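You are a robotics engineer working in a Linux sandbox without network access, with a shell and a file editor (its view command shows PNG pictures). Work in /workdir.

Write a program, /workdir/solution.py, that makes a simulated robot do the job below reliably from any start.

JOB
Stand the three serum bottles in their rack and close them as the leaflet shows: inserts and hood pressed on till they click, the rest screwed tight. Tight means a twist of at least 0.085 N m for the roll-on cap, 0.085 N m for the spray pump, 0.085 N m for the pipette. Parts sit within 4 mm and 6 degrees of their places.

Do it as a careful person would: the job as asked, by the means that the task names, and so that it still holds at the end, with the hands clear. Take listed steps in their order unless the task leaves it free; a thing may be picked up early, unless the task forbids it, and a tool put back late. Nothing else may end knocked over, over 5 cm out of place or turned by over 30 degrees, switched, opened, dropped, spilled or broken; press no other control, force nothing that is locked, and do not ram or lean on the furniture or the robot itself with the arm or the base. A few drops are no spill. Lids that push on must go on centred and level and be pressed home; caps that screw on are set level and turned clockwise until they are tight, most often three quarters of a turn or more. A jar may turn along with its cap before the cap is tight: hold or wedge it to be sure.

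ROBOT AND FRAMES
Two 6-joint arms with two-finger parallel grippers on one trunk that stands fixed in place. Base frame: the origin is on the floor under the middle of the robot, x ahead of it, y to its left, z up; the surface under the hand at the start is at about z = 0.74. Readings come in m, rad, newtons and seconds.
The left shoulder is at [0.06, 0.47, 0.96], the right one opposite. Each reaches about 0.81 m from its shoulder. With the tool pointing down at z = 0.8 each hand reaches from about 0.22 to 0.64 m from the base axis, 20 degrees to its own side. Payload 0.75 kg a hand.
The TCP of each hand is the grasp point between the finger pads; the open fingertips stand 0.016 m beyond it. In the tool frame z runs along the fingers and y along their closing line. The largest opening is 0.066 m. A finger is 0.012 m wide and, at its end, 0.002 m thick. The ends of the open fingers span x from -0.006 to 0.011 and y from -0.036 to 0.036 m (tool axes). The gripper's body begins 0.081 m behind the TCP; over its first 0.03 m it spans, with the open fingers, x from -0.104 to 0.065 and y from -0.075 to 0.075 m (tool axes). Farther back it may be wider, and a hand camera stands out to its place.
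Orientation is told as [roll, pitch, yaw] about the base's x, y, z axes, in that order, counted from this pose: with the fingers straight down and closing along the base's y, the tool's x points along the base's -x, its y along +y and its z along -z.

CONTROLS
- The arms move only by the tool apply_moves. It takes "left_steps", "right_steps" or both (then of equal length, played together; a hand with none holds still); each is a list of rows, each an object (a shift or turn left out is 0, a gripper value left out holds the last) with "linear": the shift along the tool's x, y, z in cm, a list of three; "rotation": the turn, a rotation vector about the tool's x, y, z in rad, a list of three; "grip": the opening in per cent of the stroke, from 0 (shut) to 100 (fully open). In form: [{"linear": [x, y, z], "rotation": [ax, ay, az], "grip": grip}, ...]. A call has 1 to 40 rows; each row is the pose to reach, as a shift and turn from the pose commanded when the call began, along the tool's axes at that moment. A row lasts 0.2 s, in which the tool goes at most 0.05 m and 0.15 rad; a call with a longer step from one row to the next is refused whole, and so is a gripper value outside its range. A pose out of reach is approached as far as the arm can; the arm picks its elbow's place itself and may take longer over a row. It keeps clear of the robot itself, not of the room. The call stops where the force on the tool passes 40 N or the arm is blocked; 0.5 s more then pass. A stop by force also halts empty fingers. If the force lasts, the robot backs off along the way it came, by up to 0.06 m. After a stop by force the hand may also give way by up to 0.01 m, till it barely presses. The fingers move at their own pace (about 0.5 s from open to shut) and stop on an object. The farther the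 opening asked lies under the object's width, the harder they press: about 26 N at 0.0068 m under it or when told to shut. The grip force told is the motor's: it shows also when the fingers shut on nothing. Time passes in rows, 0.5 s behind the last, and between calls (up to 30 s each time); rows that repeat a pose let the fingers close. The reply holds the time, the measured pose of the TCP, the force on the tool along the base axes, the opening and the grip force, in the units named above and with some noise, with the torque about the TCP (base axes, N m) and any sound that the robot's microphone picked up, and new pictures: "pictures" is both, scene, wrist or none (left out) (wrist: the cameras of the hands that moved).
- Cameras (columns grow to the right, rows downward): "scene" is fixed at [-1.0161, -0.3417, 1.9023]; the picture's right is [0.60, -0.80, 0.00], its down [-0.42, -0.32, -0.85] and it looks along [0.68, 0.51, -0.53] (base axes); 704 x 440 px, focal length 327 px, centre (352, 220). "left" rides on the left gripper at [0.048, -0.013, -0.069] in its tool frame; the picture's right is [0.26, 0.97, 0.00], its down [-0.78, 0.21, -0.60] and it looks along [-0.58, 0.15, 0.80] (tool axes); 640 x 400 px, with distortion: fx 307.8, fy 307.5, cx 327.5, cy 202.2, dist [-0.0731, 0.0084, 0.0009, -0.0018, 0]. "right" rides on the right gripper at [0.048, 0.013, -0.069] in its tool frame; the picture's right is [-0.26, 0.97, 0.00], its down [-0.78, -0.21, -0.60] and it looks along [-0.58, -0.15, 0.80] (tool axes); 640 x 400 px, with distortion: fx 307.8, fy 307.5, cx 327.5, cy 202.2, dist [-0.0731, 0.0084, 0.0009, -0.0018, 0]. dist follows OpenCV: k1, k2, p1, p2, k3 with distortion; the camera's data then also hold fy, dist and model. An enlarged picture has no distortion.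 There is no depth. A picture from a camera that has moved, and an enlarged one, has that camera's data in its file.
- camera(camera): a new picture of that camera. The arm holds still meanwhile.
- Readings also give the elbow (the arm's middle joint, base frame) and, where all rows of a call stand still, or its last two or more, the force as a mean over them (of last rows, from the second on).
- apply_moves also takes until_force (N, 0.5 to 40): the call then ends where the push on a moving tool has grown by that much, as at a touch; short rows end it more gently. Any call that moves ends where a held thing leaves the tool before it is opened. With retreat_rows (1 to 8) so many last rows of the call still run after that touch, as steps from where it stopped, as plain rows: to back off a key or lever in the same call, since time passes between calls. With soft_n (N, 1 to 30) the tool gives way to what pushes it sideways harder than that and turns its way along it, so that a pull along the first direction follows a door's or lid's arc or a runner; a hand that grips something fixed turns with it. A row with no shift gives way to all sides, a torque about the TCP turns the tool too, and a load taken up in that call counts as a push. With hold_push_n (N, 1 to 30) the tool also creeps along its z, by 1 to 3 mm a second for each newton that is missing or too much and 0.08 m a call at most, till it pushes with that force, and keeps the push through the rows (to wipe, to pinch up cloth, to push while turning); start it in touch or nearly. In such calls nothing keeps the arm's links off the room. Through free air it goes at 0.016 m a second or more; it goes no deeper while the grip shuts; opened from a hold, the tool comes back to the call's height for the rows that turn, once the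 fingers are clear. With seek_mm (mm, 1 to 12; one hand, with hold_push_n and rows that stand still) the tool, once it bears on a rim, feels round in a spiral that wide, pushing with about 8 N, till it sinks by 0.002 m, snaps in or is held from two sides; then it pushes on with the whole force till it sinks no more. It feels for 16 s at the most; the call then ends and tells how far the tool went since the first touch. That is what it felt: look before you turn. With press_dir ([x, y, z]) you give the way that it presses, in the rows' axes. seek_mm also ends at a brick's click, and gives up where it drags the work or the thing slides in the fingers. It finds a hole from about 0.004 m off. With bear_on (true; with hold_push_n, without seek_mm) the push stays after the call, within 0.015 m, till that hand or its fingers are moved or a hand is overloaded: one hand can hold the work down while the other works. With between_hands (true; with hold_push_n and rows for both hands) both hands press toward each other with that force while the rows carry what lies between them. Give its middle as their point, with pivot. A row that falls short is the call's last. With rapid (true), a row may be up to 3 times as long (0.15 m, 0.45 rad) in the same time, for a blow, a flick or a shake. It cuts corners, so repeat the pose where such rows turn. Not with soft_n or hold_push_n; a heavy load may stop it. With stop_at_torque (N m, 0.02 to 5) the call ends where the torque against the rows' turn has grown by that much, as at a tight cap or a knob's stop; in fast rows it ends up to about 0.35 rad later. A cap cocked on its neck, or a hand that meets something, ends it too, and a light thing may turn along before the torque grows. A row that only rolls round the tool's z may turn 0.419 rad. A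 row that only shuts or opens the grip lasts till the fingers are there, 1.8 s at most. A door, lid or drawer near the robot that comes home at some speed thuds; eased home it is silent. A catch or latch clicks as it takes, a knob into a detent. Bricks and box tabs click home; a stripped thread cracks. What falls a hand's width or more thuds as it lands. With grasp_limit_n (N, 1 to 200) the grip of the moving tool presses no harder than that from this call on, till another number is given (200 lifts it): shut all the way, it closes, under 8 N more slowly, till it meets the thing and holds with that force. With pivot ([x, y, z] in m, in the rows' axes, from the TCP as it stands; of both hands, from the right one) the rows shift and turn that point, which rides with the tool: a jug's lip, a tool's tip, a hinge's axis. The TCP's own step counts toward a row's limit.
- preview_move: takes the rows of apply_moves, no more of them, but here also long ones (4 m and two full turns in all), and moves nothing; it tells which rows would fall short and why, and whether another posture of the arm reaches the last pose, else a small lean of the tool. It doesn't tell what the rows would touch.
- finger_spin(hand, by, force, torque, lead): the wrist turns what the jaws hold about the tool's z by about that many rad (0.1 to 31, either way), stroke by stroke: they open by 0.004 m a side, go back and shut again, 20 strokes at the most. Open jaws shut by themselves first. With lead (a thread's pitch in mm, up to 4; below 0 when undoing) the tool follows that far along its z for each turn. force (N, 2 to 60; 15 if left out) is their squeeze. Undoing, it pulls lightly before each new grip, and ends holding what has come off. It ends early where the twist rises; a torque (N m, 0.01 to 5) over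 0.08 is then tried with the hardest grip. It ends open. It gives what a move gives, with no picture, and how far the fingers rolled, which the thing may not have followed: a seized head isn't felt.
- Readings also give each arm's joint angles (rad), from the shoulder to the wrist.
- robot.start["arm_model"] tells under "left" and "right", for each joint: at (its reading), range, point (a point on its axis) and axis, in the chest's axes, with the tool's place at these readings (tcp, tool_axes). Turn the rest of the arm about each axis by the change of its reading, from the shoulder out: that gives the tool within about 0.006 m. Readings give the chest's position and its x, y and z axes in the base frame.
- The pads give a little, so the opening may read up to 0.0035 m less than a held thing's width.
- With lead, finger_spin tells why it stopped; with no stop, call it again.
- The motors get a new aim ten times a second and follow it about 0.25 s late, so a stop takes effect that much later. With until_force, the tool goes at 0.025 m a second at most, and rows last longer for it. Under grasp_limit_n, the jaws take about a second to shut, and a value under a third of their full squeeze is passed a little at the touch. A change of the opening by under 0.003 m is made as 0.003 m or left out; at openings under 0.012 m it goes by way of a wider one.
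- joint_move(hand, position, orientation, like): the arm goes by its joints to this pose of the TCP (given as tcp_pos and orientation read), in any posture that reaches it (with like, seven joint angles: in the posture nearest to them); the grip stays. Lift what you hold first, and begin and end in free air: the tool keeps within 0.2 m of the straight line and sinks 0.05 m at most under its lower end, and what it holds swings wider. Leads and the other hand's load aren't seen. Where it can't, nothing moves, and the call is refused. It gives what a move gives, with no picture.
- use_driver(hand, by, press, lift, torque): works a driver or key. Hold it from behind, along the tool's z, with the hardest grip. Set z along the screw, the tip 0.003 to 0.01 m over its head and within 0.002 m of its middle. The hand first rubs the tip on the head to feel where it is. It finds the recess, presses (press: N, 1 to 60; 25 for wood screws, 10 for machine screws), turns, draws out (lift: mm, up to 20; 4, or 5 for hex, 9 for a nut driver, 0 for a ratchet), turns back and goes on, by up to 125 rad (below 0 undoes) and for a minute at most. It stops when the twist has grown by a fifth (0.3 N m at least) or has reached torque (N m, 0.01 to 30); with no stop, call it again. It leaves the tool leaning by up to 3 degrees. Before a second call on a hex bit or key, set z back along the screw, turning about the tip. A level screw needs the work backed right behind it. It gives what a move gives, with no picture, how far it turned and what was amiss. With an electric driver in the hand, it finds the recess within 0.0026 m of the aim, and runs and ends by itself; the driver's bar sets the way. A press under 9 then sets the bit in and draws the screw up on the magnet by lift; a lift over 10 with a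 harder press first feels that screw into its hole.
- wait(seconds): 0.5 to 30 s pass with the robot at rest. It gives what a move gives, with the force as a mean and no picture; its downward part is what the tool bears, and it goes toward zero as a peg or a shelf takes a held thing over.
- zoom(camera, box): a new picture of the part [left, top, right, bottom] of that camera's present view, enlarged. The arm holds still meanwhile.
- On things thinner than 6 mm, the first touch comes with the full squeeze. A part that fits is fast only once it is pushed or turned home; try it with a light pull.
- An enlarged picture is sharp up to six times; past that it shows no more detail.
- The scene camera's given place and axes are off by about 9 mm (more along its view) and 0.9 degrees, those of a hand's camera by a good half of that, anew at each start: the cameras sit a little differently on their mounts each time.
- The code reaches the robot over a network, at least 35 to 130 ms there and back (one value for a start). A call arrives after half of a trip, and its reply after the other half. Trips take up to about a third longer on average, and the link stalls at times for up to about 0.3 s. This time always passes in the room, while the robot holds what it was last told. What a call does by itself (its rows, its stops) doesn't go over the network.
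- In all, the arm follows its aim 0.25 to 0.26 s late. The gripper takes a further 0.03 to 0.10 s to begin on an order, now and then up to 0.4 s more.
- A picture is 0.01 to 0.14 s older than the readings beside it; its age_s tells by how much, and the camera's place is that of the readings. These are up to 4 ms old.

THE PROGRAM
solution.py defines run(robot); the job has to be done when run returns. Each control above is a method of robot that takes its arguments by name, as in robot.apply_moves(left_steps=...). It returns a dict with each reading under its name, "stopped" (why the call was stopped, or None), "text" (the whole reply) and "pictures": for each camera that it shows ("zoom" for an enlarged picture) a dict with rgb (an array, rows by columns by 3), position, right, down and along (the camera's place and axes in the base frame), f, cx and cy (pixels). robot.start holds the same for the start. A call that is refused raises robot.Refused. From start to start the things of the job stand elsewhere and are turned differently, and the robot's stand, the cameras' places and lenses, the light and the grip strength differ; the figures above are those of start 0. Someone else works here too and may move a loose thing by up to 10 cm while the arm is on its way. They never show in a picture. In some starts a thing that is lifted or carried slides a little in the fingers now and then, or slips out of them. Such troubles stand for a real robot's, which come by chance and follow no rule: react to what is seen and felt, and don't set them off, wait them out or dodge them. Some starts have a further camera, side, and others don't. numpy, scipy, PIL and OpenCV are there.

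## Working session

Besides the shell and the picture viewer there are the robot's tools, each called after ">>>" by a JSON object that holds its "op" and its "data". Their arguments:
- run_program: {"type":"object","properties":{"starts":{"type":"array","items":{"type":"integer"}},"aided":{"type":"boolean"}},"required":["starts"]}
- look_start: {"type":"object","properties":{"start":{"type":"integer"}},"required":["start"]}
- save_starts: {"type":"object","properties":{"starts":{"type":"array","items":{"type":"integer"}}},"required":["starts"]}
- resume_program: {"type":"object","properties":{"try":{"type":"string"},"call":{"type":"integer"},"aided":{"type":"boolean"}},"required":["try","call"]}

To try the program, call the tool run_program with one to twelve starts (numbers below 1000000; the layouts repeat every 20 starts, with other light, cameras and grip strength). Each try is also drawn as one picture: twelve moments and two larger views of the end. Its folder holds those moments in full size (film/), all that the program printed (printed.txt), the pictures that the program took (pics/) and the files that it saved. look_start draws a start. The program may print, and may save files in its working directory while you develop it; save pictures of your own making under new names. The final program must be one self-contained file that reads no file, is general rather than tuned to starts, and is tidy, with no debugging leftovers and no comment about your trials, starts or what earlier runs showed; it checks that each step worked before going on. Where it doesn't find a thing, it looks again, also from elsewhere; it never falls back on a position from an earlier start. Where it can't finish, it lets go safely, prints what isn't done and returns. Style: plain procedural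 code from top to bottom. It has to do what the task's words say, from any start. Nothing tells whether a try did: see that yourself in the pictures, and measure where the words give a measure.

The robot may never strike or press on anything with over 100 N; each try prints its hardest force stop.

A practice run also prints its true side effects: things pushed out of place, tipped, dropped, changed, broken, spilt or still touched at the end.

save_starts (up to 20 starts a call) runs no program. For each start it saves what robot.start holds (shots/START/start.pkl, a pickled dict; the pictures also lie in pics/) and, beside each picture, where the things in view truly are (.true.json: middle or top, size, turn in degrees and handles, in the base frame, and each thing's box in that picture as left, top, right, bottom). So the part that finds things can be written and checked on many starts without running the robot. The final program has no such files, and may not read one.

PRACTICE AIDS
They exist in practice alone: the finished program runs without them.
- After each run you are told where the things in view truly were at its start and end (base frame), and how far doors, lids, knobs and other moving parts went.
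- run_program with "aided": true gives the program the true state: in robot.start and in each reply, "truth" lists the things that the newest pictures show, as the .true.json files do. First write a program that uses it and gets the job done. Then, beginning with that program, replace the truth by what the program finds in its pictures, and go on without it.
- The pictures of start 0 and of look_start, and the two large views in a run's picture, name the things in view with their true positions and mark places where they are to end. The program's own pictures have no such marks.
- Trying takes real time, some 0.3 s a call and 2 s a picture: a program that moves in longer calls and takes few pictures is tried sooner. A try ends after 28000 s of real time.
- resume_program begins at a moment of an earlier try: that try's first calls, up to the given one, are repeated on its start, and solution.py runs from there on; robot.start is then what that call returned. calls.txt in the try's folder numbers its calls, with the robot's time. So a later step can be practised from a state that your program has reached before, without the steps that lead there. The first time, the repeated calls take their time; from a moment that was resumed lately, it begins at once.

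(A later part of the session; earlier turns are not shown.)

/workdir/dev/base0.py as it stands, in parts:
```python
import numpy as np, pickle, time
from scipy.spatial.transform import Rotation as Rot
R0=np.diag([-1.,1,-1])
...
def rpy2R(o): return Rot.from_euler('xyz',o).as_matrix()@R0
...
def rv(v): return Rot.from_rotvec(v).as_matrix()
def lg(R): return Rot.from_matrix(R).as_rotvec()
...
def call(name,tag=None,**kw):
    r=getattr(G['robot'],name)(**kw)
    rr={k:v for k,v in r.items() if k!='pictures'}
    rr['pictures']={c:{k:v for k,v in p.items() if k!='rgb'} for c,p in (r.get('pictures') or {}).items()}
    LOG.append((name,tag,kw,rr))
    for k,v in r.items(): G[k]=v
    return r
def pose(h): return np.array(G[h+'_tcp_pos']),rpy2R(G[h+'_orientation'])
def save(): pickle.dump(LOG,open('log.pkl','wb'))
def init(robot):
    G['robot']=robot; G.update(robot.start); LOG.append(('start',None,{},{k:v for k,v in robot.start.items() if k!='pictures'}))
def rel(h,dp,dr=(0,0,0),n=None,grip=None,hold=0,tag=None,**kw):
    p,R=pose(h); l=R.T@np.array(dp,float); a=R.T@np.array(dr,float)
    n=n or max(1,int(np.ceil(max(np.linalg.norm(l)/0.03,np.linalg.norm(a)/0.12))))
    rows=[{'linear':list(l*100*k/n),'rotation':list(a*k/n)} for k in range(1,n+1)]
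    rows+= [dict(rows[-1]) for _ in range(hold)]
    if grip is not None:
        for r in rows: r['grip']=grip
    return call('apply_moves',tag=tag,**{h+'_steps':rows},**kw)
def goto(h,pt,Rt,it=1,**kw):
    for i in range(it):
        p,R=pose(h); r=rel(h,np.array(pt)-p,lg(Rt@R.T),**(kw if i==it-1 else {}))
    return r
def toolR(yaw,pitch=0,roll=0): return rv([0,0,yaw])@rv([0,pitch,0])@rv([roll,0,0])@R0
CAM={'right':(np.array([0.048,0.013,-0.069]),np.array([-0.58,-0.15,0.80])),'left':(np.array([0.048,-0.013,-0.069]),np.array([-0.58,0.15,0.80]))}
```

View /tmp/m.png

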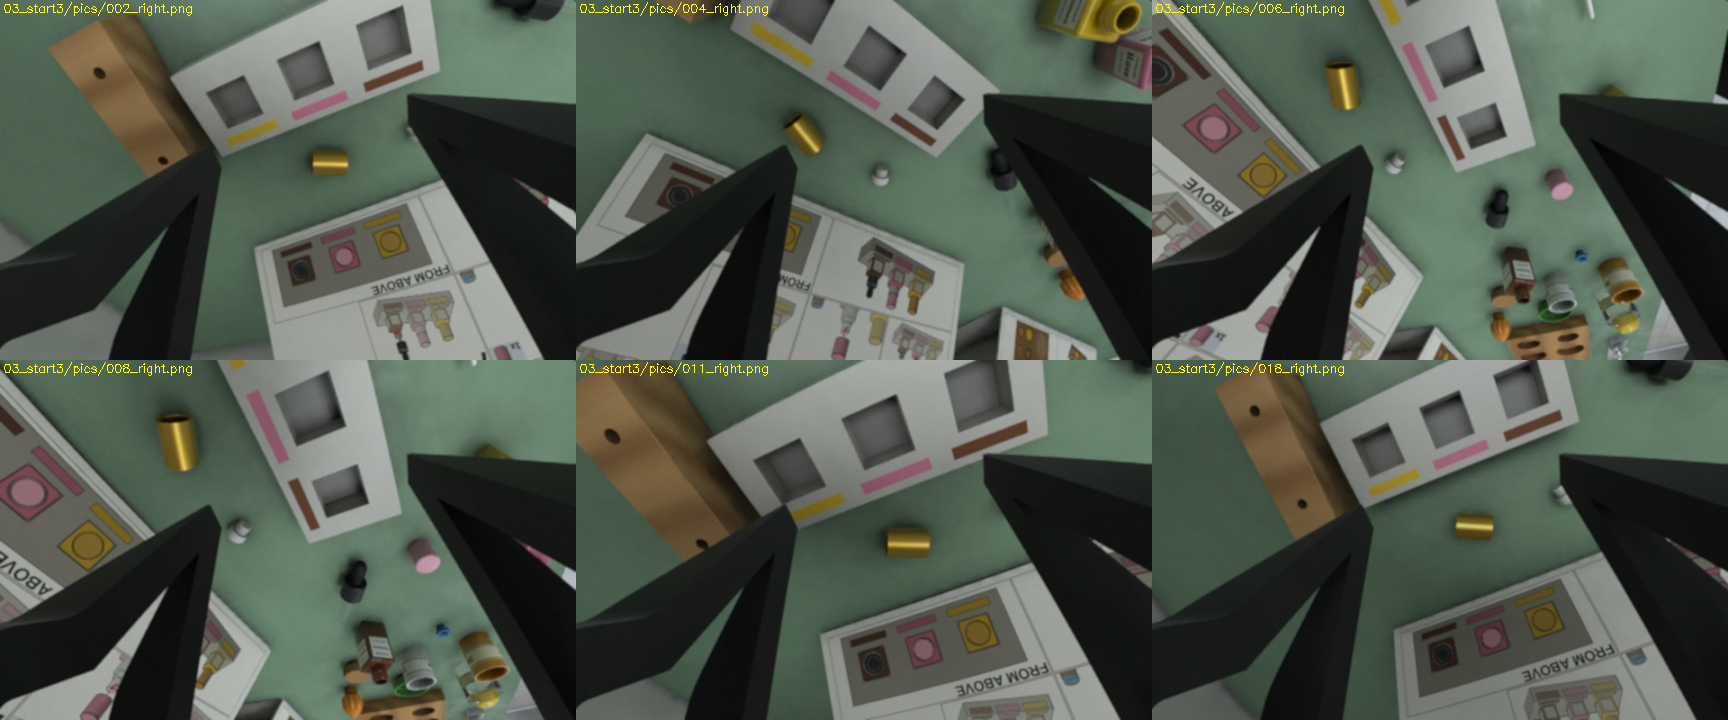

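```bash
cd /workdir; python3 - <<'E'
s=open('dev/base0.py').read()
s=s.replace("{c:{k:v for k,v in p.items() if k!='rgb'} for c,p","{c:{k:(v if k!='rgb' else cv2.imencode('.jpg',v[:,:,::-1],[1,95,cv2.IMWRITE_JPEG_SAMPLING_FACTOR,cv2.IMWRITE_JPEG_SAMPLING_FACTOR_444])[1]) for k,v in p.items()} for c,p").replace("import numpy as np,","import numpy as np, cv2,")
open('dev/base0.py','w').write(s)
E
cat dev/base0.py > solution.py; cat >> solution.py <<'E'
def view(h,name,tgt,yaw,pitch,d,roll=0):
    R=toolR(yaw,pitch,roll); c,a=CAM[h]
    dirv=R@np.array([-0.45,-0.13 if h=='right' else 0.13,0.88]); dirv/=np.linalg.norm(dirv)
    p=np.array(tgt)-dirv*d-R@c
    pp,RR=pose(h)
    if pp[2]<0.9: rel(h,[0,0,0.92-pp[2]])
    goto(h,[p[0],p[1],max(p[2],0.92)],R)
    r=goto(h,p,R,pictures='wrist',tag='view '+name)
    b=[t for t in r['truth'] if t['name']==name] if isinstance(r['truth'],list) else None
    if not b or 'box' not in b[0]:
        print('nobox',name,str(r['truth'])[:300]); return
    l,t,rr,bb=b[0]['box']; cx,cy=(l+rr)/2,(t+bb)/2; w=max((rr-l)*1.25,(bb-t)*1.25*1.6,107)/2
    cx=np.clip(cx,w,640-w); cy=np.clip(cy,w/1.6,400-w/1.6)
    call('zoom',tag='zoom '+name,camera=h,box=[int(cx-w),int(cy-w/1.6),int(cx+w),int(cy+w/1.6)])
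def run(robot):
    init(robot)
    h='right'
    print(str(robot.start['truth'])[:400])
    T={'rack':[0.479,-0.215,.774]}
    for name,tgt,views in [
      ('roll-on cap',[0.574,-0.216,0.753],[(0.3,0,.17),(1.2,-0.2,.16)]),
      ('roller ball',[0.572,-0.126,0.749],[(0.3,0,.17),(0.6,0.3,.16)]),
      ('spray pump',[0.378,-0.24,0.753],[(0,0.3,.17),(1.2,0,.17)]),
      ('pipette',[0.494,-0.012,0.753],[(0.8,0,.18),(-0.2,0.1,.18)]),
      ('pump hood',[0.416,-0.043,0.753],[(0.5,0,.19)]),
      ('lemon serum bottle',[0.358,-0.113,0.776],[(0.5,-0.3,.18),(2.0,-0.2,.18),(1.2,0.4,.18)]),
      ('bottle rack',[0.478,-0.208,0.774],[(0,0.3,.28),(0.5,-0.5,.28)]),
      ]:
        for yaw,pitch,d in views: view(h,name,tgt,yaw,pitch,d)
    goto(h,[0.4,-0.35,1.0],toolR(0))
    h='left'
    for yaw,pitch,d in [(-0.8,0,.17),(-0.5,-0.5,.17)]: view(h,'neck wiper',[0.398,0.108,0.746],yaw,pitch,d)
    view(h,'turmeric serum bottle',[0.489,0.075,0.776],-1.2,-0.3,.18)
    save()
E
cat > dev/L.py <<'E'
import pickle,cv2,numpy as np,glob
def load(run):
    f=glob.glob(f'/workdir/runs/{int(run):03d}_*/log.pkl')[0]
    return pickle.load(open(f,'rb'))
def img(p): return cv2.imdecode(p['rgb'],1)
def mont(ims,out='/tmp/m.png',cols=3,scale=1.0,labels=None):
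    ims=[cv2.resize(i,None,fx=scale,fy=scale,interpolation=cv2.INTER_CUBIC if scale>1 else cv2.INTER_AREA) for i in ims]
    h=max(i.shape[0] for i in ims);w=max(i.shape[1] for i in ims)
    cols=min(cols,len(ims)); rows=(len(ims)+cols-1)//cols
    M=np.zeros((rows*h,cols*w,3),np.uint8)
    for k,i in enumerate(ims):
        r,c=divmod(k,cols); M[r*h:r*h+i.shape[0],c*w:c*w+i.shape[1]]=i
        if labels: cv2.putText(M,str(labels[k]),(c*w+3,r*h+13),0,0.45,(0,255,255),1)
    cv2.imwrite(out,M)
E
```

```text
(no output)
```

>>> {"op": "run_program", "data": {"starts": [3], "aided": true}}

```text
start 3: the program ran to its end; ended at 70 s after 48 calls; force stops 0; side effects: none; picture: runs/004_start3/film.png
truly, at the start (base frame, m): bottle rack middle [0.478, -0.208, 0.757], turned 93.0 degrees; lemon serum bottle middle [0.358, -0.113, 0.776], turned -57.0 degrees; rose serum bottle middle [0.343, -0.046, 0.776], turned 147.0 degrees; turmeric serum bottle middle [0.489, 0.075, 0.776], turned -34.0 degrees; roller ball middle [0.572, -0.126, 0.749], turned -150.0 degrees; roll-on cap middle [0.574, -0.216, 0.753], turned 67.0 degrees; spray pump middle [0.378, -0.24, 0.753], turned -82.0 degrees; pump hood middle [0.416, -0.043, 0.753], turned 93.0 degrees; neck wiper middle [0.398, 0.108, 0.746], turned 178.0 degrees; pipette middle [0.494, -0.012, 0.753], turned -115.0 degrees; honey pot middle [0.35, 0.165, 0.766], turned -90.0 degrees; flour pot middle [0.44, 0.165, 0.763], turned -90.0 degrees; pipette block middle [0.46, -0.34, 0.766], turned -90.0 degrees; juice beaker middle [0.35, 0.245, 0.765], turned -90.0 degrees; cork stopper middle [0.525, 0.165, 0.75], turned -90.0 degrees; strainer middle [0.45, 0.245, 0.75], turned -90.0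 degrees
truly, at the end (base frame, m): bottle rack middle [0.478, -0.208, 0.757], turned 93.0 degrees; lemon serum bottle middle [0.358, -0.113, 0.776], turned -57.0 degrees; rose serum bottle middle [0.343, -0.046, 0.776], turned 147.0 degrees; turmeric serum bottle middle [0.489, 0.075, 0.776], turned -34.0 degrees; roller ball middle [0.572, -0.126, 0.749], turned -150.0 degrees; roll-on cap middle [0.574, -0.216, 0.753], turned 67.0 degrees; spray pump middle [0.378, -0.24, 0.753], turned -82.0 degrees; pump hood middle [0.416, -0.043, 0.753], turned 93.0 degrees; pipette middle [0.494, -0.012, 0.753], turned -115.0 degrees; flour pot middle [0.44, 0.165, 0.763], turned -90.0 degrees; cork stopper middle [0.525, 0.165, 0.75], turned -90.0 degrees; honey pot middle [0.35, 0.165, 0.766], turned -90.0 degrees; strainer middle [0.45, 0.245, 0.75], turned -90.0 degrees; reamer cone middle [0.55, 0.245, 0.764], turned -90.0 degrees; juice beaker middle [0.35, 0.245, 0.765], turned -90.0 degrees; pipette block middle [0.46, -0.34, 0.766], turned -90.0 degrees
], 'size': [0.19, 0.076, 0.034], 'yaw': 93.0, 'tilt': 0, 'foot_top_z': [0.74, 0.774]}, {'name': 'lemon serum bottle', 'centre': [0.358, -0.113, 0.776], 'size': [0.032, 0.032, 0.072], 'yaw': -57.0, 'tilt': 0, 'foot_top_z': [0.74, 0.812]}, {'name
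nobox lemon serum bottle [{'name': 'bottle rack', 'centre': [0.478, -0.208, 0.757], 'size': [0.19, 0.076, 0.034], 'yaw': 93.0, 'tilt': 0, 'foot_top_z': [0.74, 0.774]}, {'name': 'lemon serum bottle', 'centre': [0.358, -0.113, 0.776], 'size': [0.032, 0.032, 0.072], 'yaw': -57.0, 'tilt': 0, 'foot_top_z': [0.74, 0.812]}, {'name
nobox lemon serum bottle [{'name': 'bottle rack', 'centre': [0.478, -0.208, 0.757], 'size': [0.19, 0.076, 0.034], 'yaw': 93.0, 'tilt': 0, 'foot_top_z': [0.74, 0.774]}, {'name': 'lemon serum bottle', 'centre': [0.358, -0.113, 0.776], 'size': [0.032, 0.032, 0.072], 'yaw': -57.0, 'tilt': 0, 'foot_top_z': [0.74, 0.812]}, {'name
nobox bottle rack [{'name': 'bottle rack', 'centre': [0.478, -0.208, 0.757], 'size': [0.19, 0.076, 0.034], 'yaw': 93.0, 'tilt': 0, 'foot_top_z': [0.74, 0.774]}, {'name': 'lemon serum bottle', 'centre': [0.358, -0.113, 0.776], 'size': [0.032, 0.032, 0.072], 'yaw': -57.0, 'tilt': 0, 'foot_top_z': [0.74, 0.812]}, {'name
nobox bottle rack [{'name': 'bottle rack', 'centre': [0.478, -0.208, 0.757], 'size': [0.19, 0.076, 0.034], 'yaw': 93.0, 'tilt': 0, 'foot_top_z': [0.74, 0.774]}, {'name': 'lemon serum bottle', 'centre': [0.358, -0.113, 0.776], 'size': [0.032, 0.032, 0.072], 'yaw': -57.0, 'tilt': 0, 'foot_top_z': [0.74, 0.812]}, {'name
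nobox neck wiper [{'name': 'bottle rack', 'centre': [0.478, -0.208, 0.757], 'size': [0.19, 0.076, 0.034], 'yaw': 93.0, 'tilt': 0, 'foot_top_z': [0.74, 0.774]}, {'name': 'lemon serum bottle', 'centre': [0.358, -0.113, 0.776], 'size': [0.032, 0.032, 0.072], 'yaw': -57.0, 'tilt': 0, 'foot_top_z': [0.74, 0.812]}, {'name
nobox neck wiper [{'name': 'bottle rack', 'centre': [0.478, -0.208, 0.757], 'size': [0.19, 0.076, 0.034], 'yaw': 93.0, 'tilt': 0, 'foot_top_z': [0.74, 0.774]}, {'name': 'lemon serum bottle', 'centre': [0.358, -0.113, 0.776], 'size': [0.032, 0.032, 0.072], 'yaw': -57.0, 'tilt': 0, 'foot_top_z': [0.74, 0.812]}, {'name
nobox turmeric serum bottle [{'name': 'bottle rack', 'centre': [0.478, -0.208, 0.757], 'size': [0.19, 0.076, 0.034], 'yaw': 93.0, 'tilt': 0, 'foot_top_z': [0.74, 0.774]}, {'name': 'lemon serum bottle', 'centre': [0.358, -0.113, 0.776], 'size': [0.032, 0.032, 0.072], 'yaw': -57.0, 'tilt': 0, 'foot_top_z': [0.74, 0.812]}, {'name
```

```bash
cd /workdir; python3 - <<'E'
s=open('solution.py').read()
a=s.index("    b=[t for t in r['truth']"); b=s.index("    cx=np.clip(cx")
s=s[:a]+"""    P=r['pictures'][h]; v=np.array(tgt)-P['position']; z=v@P['along']
    cx=P['cx']+P['f']*(v@P['right'])/z; cy=P['cy']+P['f']*(v@P['down'])/z
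    w={'bottle rack':200,'spray pump':150,'pipette':150,'lemon serum bottle':150,'turmeric serum bottle':150}.get(name,90)
"""+s[b:]
s=s.replace("    print(str(robot.start['truth'])[:400])\n","")
open('solution.py','w').write(s)
E
```

```text
(no output)
```

>>> {"op": "run_program", "data": {"starts": [3]}}

```text
start 3: the program ran to its end; ended at 72 s after 65 calls; force stops 0; side effects: none; picture: runs/005_start3/film.png
truly, at the start (base frame, m): bottle rack middle [0.478, -0.208, 0.757], turned 93.0 degrees; lemon serum bottle middle [0.358, -0.113, 0.776], turned -57.0 degrees; rose serum bottle middle [0.343, -0.046, 0.776], turned 147.0 degrees; turmeric serum bottle middle [0.489, 0.075, 0.776], turned -34.0 degrees; roller ball middle [0.572, -0.126, 0.749], turned -150.0 degrees; roll-on cap middle [0.574, -0.216, 0.753], turned 67.0 degrees; spray pump middle [0.378, -0.24, 0.753], turned -82.0 degrees; pump hood middle [0.416, -0.043, 0.753], turned 93.0 degrees; neck wiper middle [0.398, 0.108, 0.746], turned 178.0 degrees; pipette middle [0.494, -0.012, 0.753], turned -115.0 degrees; honey pot middle [0.35, 0.165, 0.766], turned -90.0 degrees; flour pot middle [0.44, 0.165, 0.763], turned -90.0 degrees; pipette block middle [0.46, -0.34, 0.766], turned -90.0 degrees; juice beaker middle [0.35, 0.245, 0.765], turned -90.0 degrees; cork stopper middle [0.525, 0.165, 0.75], turned -90.0 degrees; strainer middle [0.45, 0.245, 0.75], turned -90.0 degrees
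truly, at the end (base frame, m): bottle rack middle [0.478, -0.208, 0.757], turned 93.0 degrees; lemon serum bottle middle [0.358, -0.113, 0.776], turned -57.0 degrees; rose serum bottle middle [0.343, -0.046, 0.776], turned 147.0 degrees; turmeric serum bottle middle [0.489, 0.075, 0.776], turned -34.0 degrees; roller ball middle [0.572, -0.126, 0.749], turned -150.0 degrees; roll-on cap middle [0.574, -0.216, 0.753], turned 67.0 degrees; spray pump middle [0.378, -0.24, 0.753], turned -82.0 degrees; pump hood middle [0.416, -0.043, 0.753], turned 93.0 degrees; pipette middle [0.494, -0.012, 0.753], turned -115.0 degrees; flour pot middle [0.44, 0.165, 0.763], turned -90.0 degrees; cork stopper middle [0.525, 0.165, 0.75], turned -90.0 degrees; honey pot middle [0.35, 0.165, 0.766], turned -90.0 degrees; strainer middle [0.45, 0.245, 0.75], turned -90.0 degrees; reamer cone middle [0.55, 0.245, 0.764], turned -90.0 degrees; juice beaker middle [0.35, 0.245, 0.765], turned -90.0 degrees; pipette block middle [0.46, -0.34, 0.766], turned -90.0 degrees
```

```bash
cd /workdir/dev; python3 -c "
from L import *
L=load(5)
ims=[(i,img(e[3]['pictures']['zoom'])) for i,e in enumerate(L) if e[0]=='zoom']
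mont([i for _,i in ims[:9]],labels=[k for k,_ in ims[:9]],scale=0.9)
mont([i for _,i in ims[9:]],labels=[k for k,_ in ims[9:]],out='/tmp/m2.png',scale=0.9)
"
```

```text
(no output)
```

View /tmp/m.png

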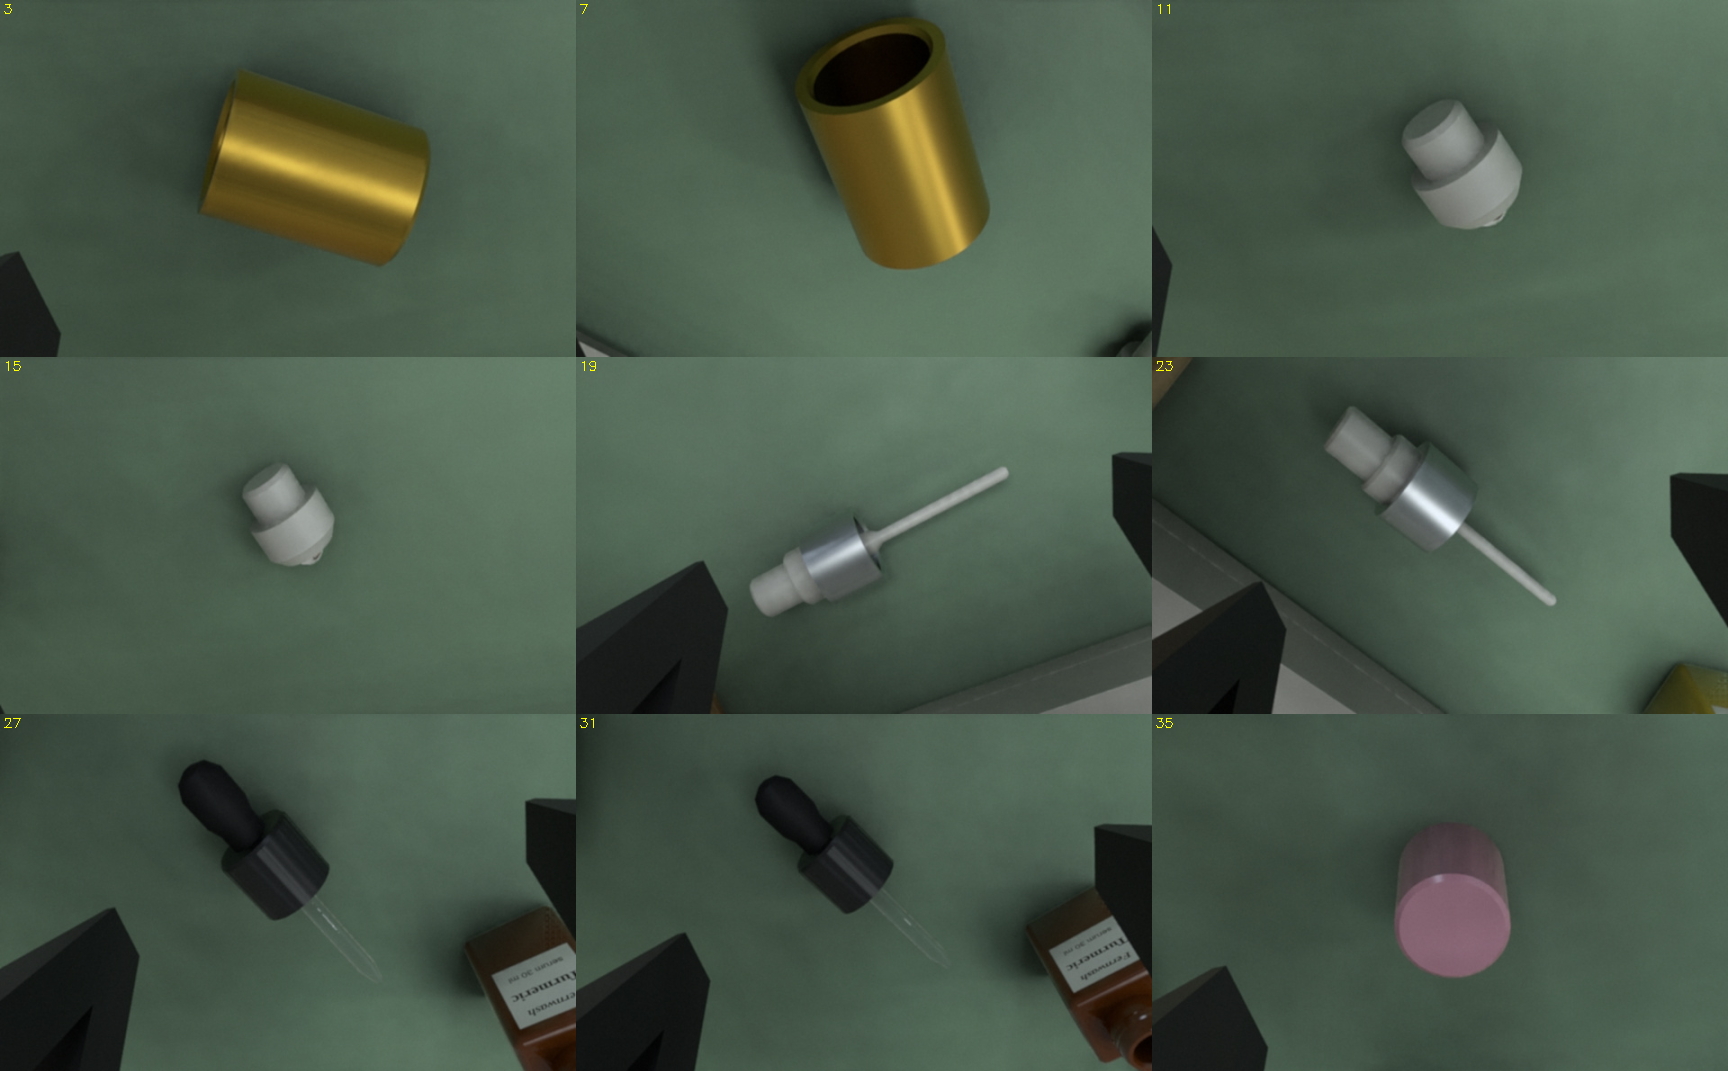

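View /tmp/m2.png

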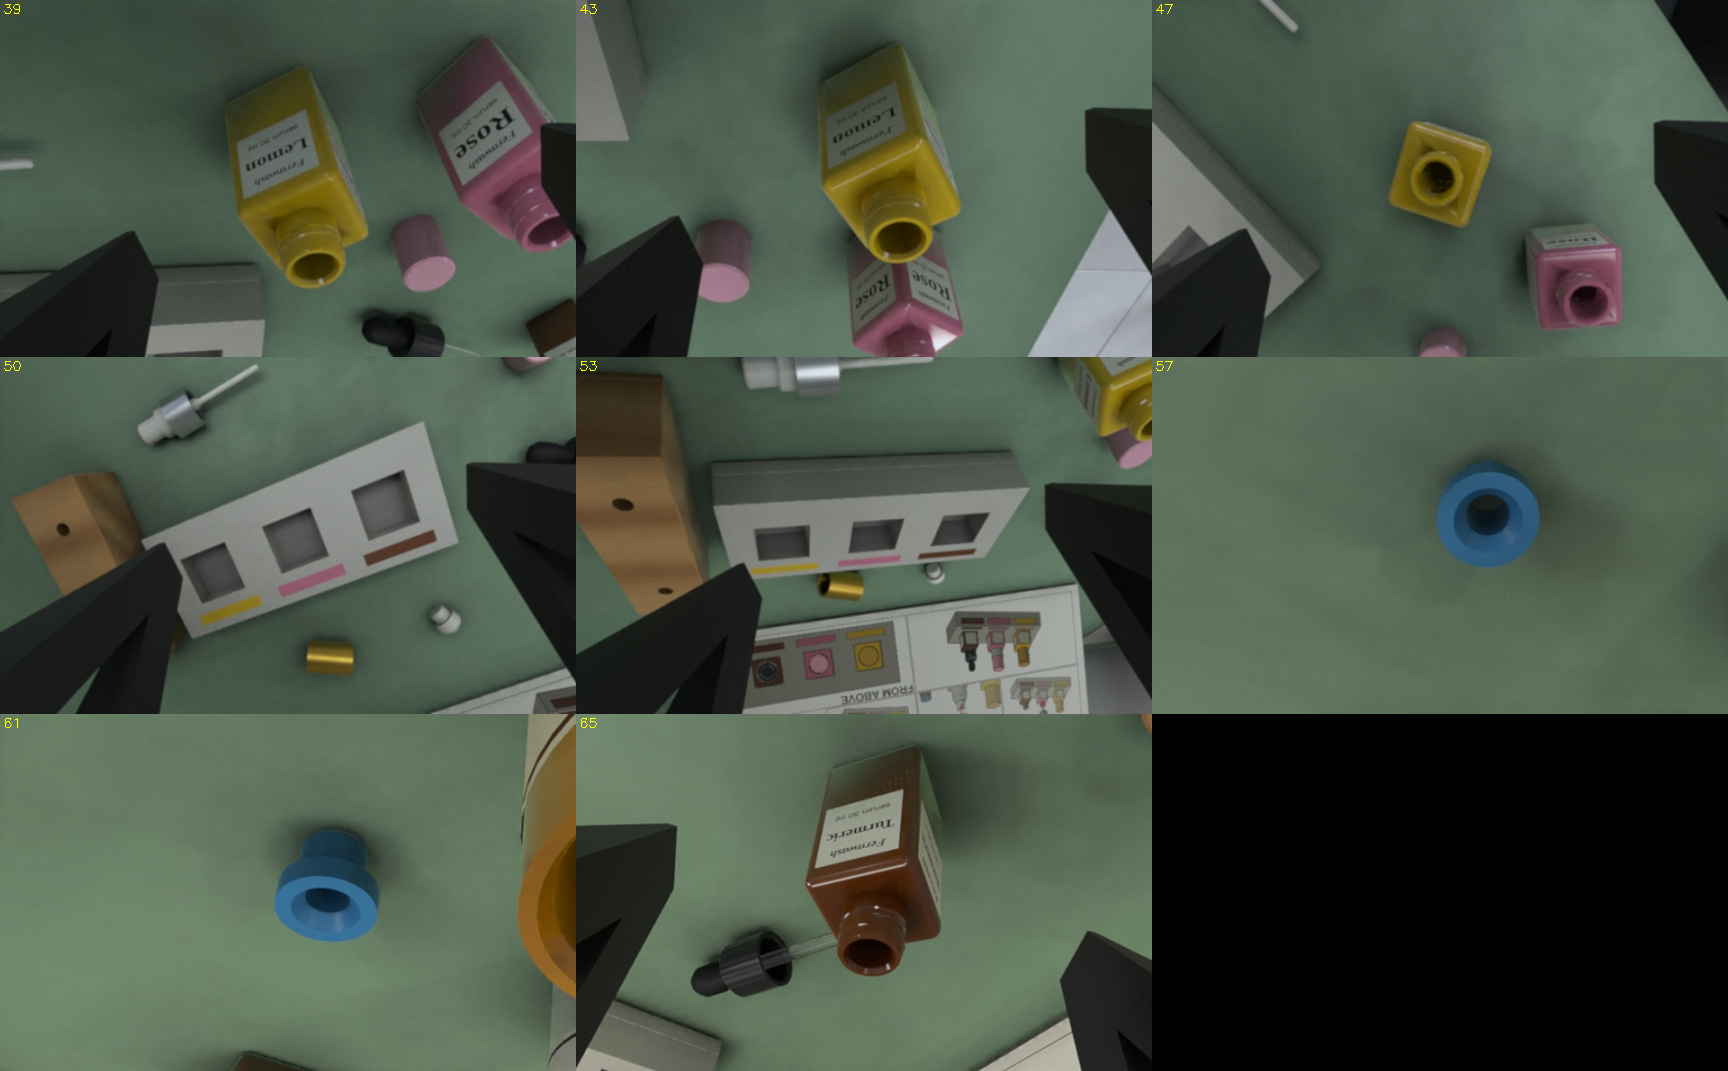

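```bash
cd /workdir/dev; cat > kin0.py <<'E'
SH={'right':np.array([0.06,-0.47,0.96]),'left':np.array([0.06,0.47,0.96])}
L1=np.hypot(0.06,0.3); A1=np.arctan2(0.06,0.3); L2=0.3; L3=0.1997
def Rz(a): c,s=np.cos(a),np.sin(a); return np.array([[c,-s,0],[s,c,0],[0,0,1.]])
def Ry(a): c,s=np.cos(a),np.sin(a); return np.array([[c,0,s],[0,1,0],[-s,0,c]])
def joints(h,r):
    q=np.array(r[h+'_joint angles'])[[0,1,3,4,5,6]]; s=1 if h=='right' else -1
    return q*[s,1,1,s,1,s]
def fk(h,q):
    A=Rz(q[0]); B=A@Ry(q[1]+q[2]); R=B@Rz(q[3])@Ry(q[4])@Rz(q[5])
    return SH[h]+A@Ry(q[1])@[0.06,0,0.3]+B[:,2]*L2+R[:,2]*L3,R
def ik(h,p,R,like):
    w=p-R[:,2]*L3-SH[h]; q0=np.arctan2(w[1],w[0]); r=np.hypot(w[0],w[1]); d=np.hypot(r,w[2])
    c=(d*d-L1*L1-L2*L2)/(2*L1*L2); e=np.arccos(np.clip(c,-1,1))
    q1=np.arctan2(r,w[2])-np.arctan2(L2*np.sin(e),L1+L2*np.cos(e))-A1; q2=e+A1
    M=(Rz(q0)@Ry(q1+q2)).T@R; best=None
    for s in (1,-1):
        q=np.array([q0,q1,q2,np.arctan2(s*M[1,2],s*M[0,2]),s*np.arccos(np.clip(M[2,2],-1,1)),np.arctan2(s*M[2,1],-s*M[2,0])])
        if best is None or np.abs(q-like).sum()<np.abs(best-like).sum(): best=q
    return best
E
cat > a1.py <<'E'
exec(open('base0.py').read()); exec(open('kin0.py').read())
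from L import *
np.set_printoptions(precision=1,suppress=True,linewidth=200)
L=load(3); h='right'
E=[]
for n,t,kw,r in L:
    if h+'_tcp_pos' not in r: continue
    p,R=fk(h,joints(h,r)); E.append(np.r_[R.T@(np.array(r[h+'_tcp_pos'])-p)*1000,lg(R.T@rpy2R(r[h+'_orientation']))*1000])
print(np.round(np.mean(E,0),2),np.round(np.std(E,0),2))
pc=np.array(L[0][3][h+'_tcp_pos'])+[0.002,0.001,0.004]; Rc=R0.copy()
for k,(n,t,kw,r) in enumerate(L[1:]):
    if n!='apply_moves': continue
    row=kw[h+'_steps'][-1]; pc=pc+Rc@np.array(row['linear'])/100; Rc=Rc@rv(row['rotation'])
    q=ik(h,np.array(r[h+'_tcp_pos']),rpy2R(r[h+'_orientation']),joints(h,r)); qc=ik(h,pc,Rc,q)
    if k>0 and (k<10 or 21<k<40): print(k,'dcmd',(qc-qcp)*1000,'dq',(q-qp)*1000,'cmd-q',(qc-q)*1000,r[h+'_ft_force'])
    qp,qcp=q,qc
E
python3 a1.py
```

```text
[ 0.3 -0.  -0.1 -0.  -0.7  0.9] [0.3 0.3 0.3 0.8 1.1 1. ]
1 dcmd [ 296.5  492.6 -331.2   -3.4 -175.9  299.4] dq [ 297.9  487.8 -318.5   -3.9 -175.1  301.1] cmd-q [ -1.2   1.4 -22.1   1.7  -2.9   0.4] [-4.2, -2.1, 0.4]
2 dcmd [  -7.7    2.    -3.4    5.3   -7.7 -509. ] dq [  -7.     5.    -7.4    4.9   -9.6 -498.3] cmd-q [ -1.8  -1.5 -18.    2.1  -1.  -10.3] [-5.1, -3.0, -0.5]
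3 dcmd [  -7.     2.9   -5.9    0.3    6.  -517.1] dq [  -3.8   -1.3   -0.5   -1.7   -0.5 -518.4] cmd-q [ -5.    2.7 -23.4   4.2   5.5  -9.1] [-3.2, -2.1, -1.0]
4 dcmd [  -7.4   16.6  -26.2    2.    15.1 -572.9] dq [  -7.2   17.   -26.3    1.9   14.6 -573.7] cmd-q [ -5.3   2.2 -23.4   4.2   6.   -8.3] [-6.5, -3.0, -2.2]
5 dcmd [   0.8   17.6  -30.6   -0.    13.  -728.1] dq [  -1.    16.9  -30.3   -0.4   15.4 -732. ] cmd-q [ -3.4   2.9 -23.6   4.6   3.6  -4.4] [-5.1, -2.6, -0.6]
6 dcmd [  16.    46.9   53.5    0.2 -102.4  747.5] dq [ 11.3  49.2  34.9   1.  -94.6 741.1] cmd-q [ 1.3  0.6 -5.1  3.8 -4.2  2. ] [-0.1, -0.1, 1.7]
7 dcmd [  -5.    -9.6   32.4   -0.5  -14.3 1067. ] dq [  -0.8    0.3   36.5   -0.1  -19.3 1070.2] cmd-q [-3.  -9.3 -9.1  3.4  0.8 -1.2] [4.8, 2.0, 0.1]
8 dcmd [ -6.1 -18.   10.1  -0.4  -1.1 495. ] dq [ -6.6  -0.1   6.6   1.9   1.8 488.7] cmd-q [ -2.5 -27.1  -5.7   1.1  -2.    5.2] [6.7, 3.9, -1.3]
9 dcmd [ 12.6 -53.8  -2.4  -3.   38.8 718.7] dq [  6.8 -51.9   1.3  -1.1  35.8 721.3] cmd-q [  3.3 -29.   -9.3  -0.9   1.    2.6] [4.6, 3.8, -2.1]
22 dcmd [   9.7 -137.7  -67.5   13.4  197.3   -1.8] dq [   8.8 -136.9  -59.2   16.6  197.    -6.1] cmd-q [  0.3 -23.  -23.2   6.9   7.8  -1.5] [0.0, 0.2, -2.6]
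23 dcmd [-1.2  3.2 -5.   0.   1.8 -1.1] dq [ 1.  -0.2 -4.3  0.   4.5  1. ] cmd-q [ -1.8 -19.6 -23.9   6.9   5.1  -3.6] [-0.8, 0.0, -3.0]
24 dcmd [-1.2  3.2 -5.   0.   1.8 -1.1] dq [ 0.5 -0.6 -5.8 -1.4  0.4  0.6] cmd-q [ -3.5 -15.8 -23.1   8.3   6.5  -5.4] [-2.6, -1.3, -3.1]
25 dcmd [-1.1  3.2 -5.1  0.   1.8 -1.1] dq [ 0.   0.3 -4.2 -0.1  2.9  0.1] cmd-q [ -4.7 -12.9 -24.    8.4   5.5  -6.6] [-2.4, -1.0, -2.9]
26 dcmd [-1.1  3.2 -5.1  0.   1.9 -1.1] dq [-1.  -1.4 -1.5  1.7 -1.2 -1.1] cmd-q [ -4.9  -8.3 -27.5   6.7   8.6  -6.6] [-3.2, -2.2, -3.5]
27 dcmd [-1.1  3.2 -5.1  0.   1.9 -1.1] dq [-0.2 -0.6 -5.1 -0.3  1.7 -0.1] cmd-q [ -5.9  -4.5 -27.5   7.    8.7  -7.6] [-3.9, -3.1, -2.6]
28 dcmd [-1.1  3.3 -5.1  0.   1.9 -1.1] dq [ -1.9   1.3 -13.1  -0.3   6.8  -1.9] cmd-q [ -5.1  -2.6 -19.6   7.3   3.9  -6.8] [-4.6, -2.7, -2.2]
29 dcmd [-1.1  3.3 -5.1  0.   1.9 -1.1] dq [-0.6  0.2 -2.  -0.1  0.8 -0.6] cmd-q [ -5.6   0.4 -22.7   7.4   4.9  -7.3] [-5.4, -3.6, -3.0]
30 dcmd [-1.1  3.3 -5.2  0.   1.9 -1.1] dq [-0.8  0.1 -3.5  0.9  1.3 -0.8] cmd-q [ -5.9   3.6 -24.4   6.6   5.5  -7.6] [-6.1, -2.7, -2.8]
31 dcmd [ 1.1 -3.3  5.2 -0.  -1.9  1.1] dq [-0.1  0.3 -0.5  0.   0.2 -0.1] cmd-q [ -4.7   0.  -18.7   6.5   3.4  -6.4] [-3.1, -2.4, -1.1]
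32 dcmd [ 1.1 -3.3  5.1 -0.  -1.9  1.1] dq [ 0.1 -1.   1.6 -0.1 -2.6  0.1] cmd-q [ -3.7  -2.3 -15.1   6.6   4.1  -5.4] [2.2, 2.3, 1.4]
33 dcmd [ 1.1 -3.3  5.1 -0.  -1.8  1.1] dq [-0.2 -0.2  0.6  0.  -0.4 -0.2] cmd-q [ -2.4  -5.3 -10.7   6.6   2.7  -4.1] [2.8, 1.4, 0.4]
34 dcmd [ 1.1 -3.2  5.1 -0.  -1.8  1.1] dq [-0.5  1.9  0.3 -0.8  1.8 -0.4] cmd-q [ -0.8 -10.5  -5.9   7.3  -0.9  -2.6] [3.3, 2.0, 1.0]
35 dcmd [ 1.1 -3.2  5.  -0.  -1.8  1.1] dq [-0.  -1.   6.3  1.2 -2.3 -0.1] cmd-q [  0.4 -12.7  -7.2   6.1  -0.4  -1.4] [5.2, 3.1, 1.2]
36 dcmd [ 1.1 -3.2  5.  -0.  -1.8  1.1] dq [-0.1 -0.2  3.6  0.1 -1.4 -0.2] cmd-q [  1.7 -15.7  -5.8   5.9  -0.8  -0.1] [5.6, 2.8, 2.7]
37 dcmd [ 1.2 -3.2  5.  -0.  -1.8  1.1] dq [ 2.8 -0.4  5.6  0.1 -3.2  2.7] cmd-q [  0.1 -18.5  -6.4   5.8   0.6  -1.7] [6.4, 3.6, 2.0]
38 dcmd [ 1.2 -3.2  5.  -0.  -1.8  1.1] dq [ 0.1 -0.4  1.2  0.1  0.1  0.1] cmd-q [  1.1 -21.3  -2.6   5.7  -1.3  -0.7] [5.8, 3.8, 2.1]
39 dcmd [ 1.8  2.  -3.2 -0.1  1.1  1.8] dq [ 4.2 -1.   5.9 -0.9 -2.8  2.2] cmd-q [ -1.3 -18.3 -11.7   6.5   2.7  -1.1] [5.1, 1.9, 1.8]
```

```bash
cd /workdir/dev
cat > vis0.py <<'E'
import numpy as np, cv2
from scipy.spatial.transform import Rotation as Rot
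def rv(v): return Rot.from_rotvec(v).as_matrix()
def lg(R): return Rot.from_matrix(R).as_rotvec()
def mkpic(p,bgr):
    K=np.array([[p['f'],0,p['cx']],[0,p.get('fy',p['f']),p['cy']],[0,0,1.]])
    if 'dist' in p and p['dist'] is not None: bgr=cv2.undistort(bgr,K,np.array(p['dist'],float))
    R=np.array([p['right'],p['down'],p['along']]).T; u,_,v=np.linalg.svd(R)
    return dict(bgr=bgr,im=cv2.GaussianBlur(bgr.astype(np.float32),(0,0),0.8),K=K,R=u@v,t=np.array(p['position'],float))
def proj(K,Xc): return Xc[:,:2]/Xc[:,2:]*[K[0,0],K[1,1]]+K[:2,2]
def search(im,uv,n,rng):
    s=np.arange(-rng-1,rng+1.01,0.5); t=np.c_[-n[:,1],n[:,0]]; acc=0
    for k in (-2,0,2):
        P=(uv+k*t)[:,None]+s[None,:,None]*n[:,None]
        acc=acc+cv2.remap(im,P[...,0].astype(np.float32),P[...,1].astype(np.float32),cv2.INTER_LINEAR,borderMode=cv2.BORDER_REPLICATE)
    g=np.linalg.norm(acc[:,4:]-acc[:,:-4],axis=2)/6; s=s[2:-2]
    pk=(g[:,1:-1]>=g[:,2:])&(g[:,1:-1]>=g[:,:-2])
    i=np.argmax(np.where(pk,np.minimum(g[:,1:-1],25)*np.exp(-0.5*(s[1:-1]/(0.7*rng))**2),0),1)+1; a=np.arange(len(i))
    d=g[a,i-1]-2*g[a,i]+g[a,i+1]
    return s[i]+0.25*np.clip((g[a,i-1]-g[a,i+1])/np.minimum(d,-1e-6),-2,2),g[a,i]*pk[a,i-1]
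def rect(cx,cy,w,h,z,n=8):
    c=np.array([[-1,-1],[1,-1],[1,1],[-1,1],[-1,-1]])*[w/2,h/2]+[cx,cy]; P=[];T=[]
    for a,b in zip(c,c[1:]):
        k=max(2,int(np.linalg.norm(b-a)/0.004)) if n is None else n
        for u in (np.arange(k)+0.5)/k*0.86+0.07: P.append([*(a+(b-a)*u),z]); T.append([*(b-a)/np.linalg.norm(b-a),0])
    return np.array(P),np.array(T)
def rackmodel(g):
    pw,pitch,py,sw,sh,sy=g
    L=[rect(0,0,.19,.076,0,25)]+[rect(k*pitch,py,pw,pw,0) for k in (-1,0,1)]+[rect(k*pitch,sy,sw,sh,0,6) for k in (-1,0,1)]
    return np.vstack([a for a,b in L]),np.vstack([b for a,b in L])
E
cat > a2.py <<'E'
from vis0 import *; from L import *
L=load(5); p=L[50][3]['pictures']['zoom']; P=mkpic(p,img(p))
im=P['bgr']
c=np.array([[142,541-357],[422,422-357],[458,543-357],[192,637-357]])/0.9
H=cv2.getPerspectiveTransform(c.astype(np.float32),np.float32([[50,50],[1000,50],[1000,430],[50,430]]))
w=cv2.warpPerspective(im,H,(1050,480),flags=cv2.INTER_CUBIC); cv2.imwrite('/tmp/m.png',w)
print({k:v for k,v in p.items() if k!='rgb'})
E
python3 a2.py
```

```text
{'position': array([ 0.4319, -0.1695,  1.0418]), 'right': array([ 0.245 ,  0.966 , -0.0824]), 'down': array([ 0.9212, -0.2055,  0.3303]), 'along': array([ 0.3021, -0.1568, -0.9403]), 'f': 463.6, 'cx': 325.9, 'cy': 268.9, 'age_s': 0.075}
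```

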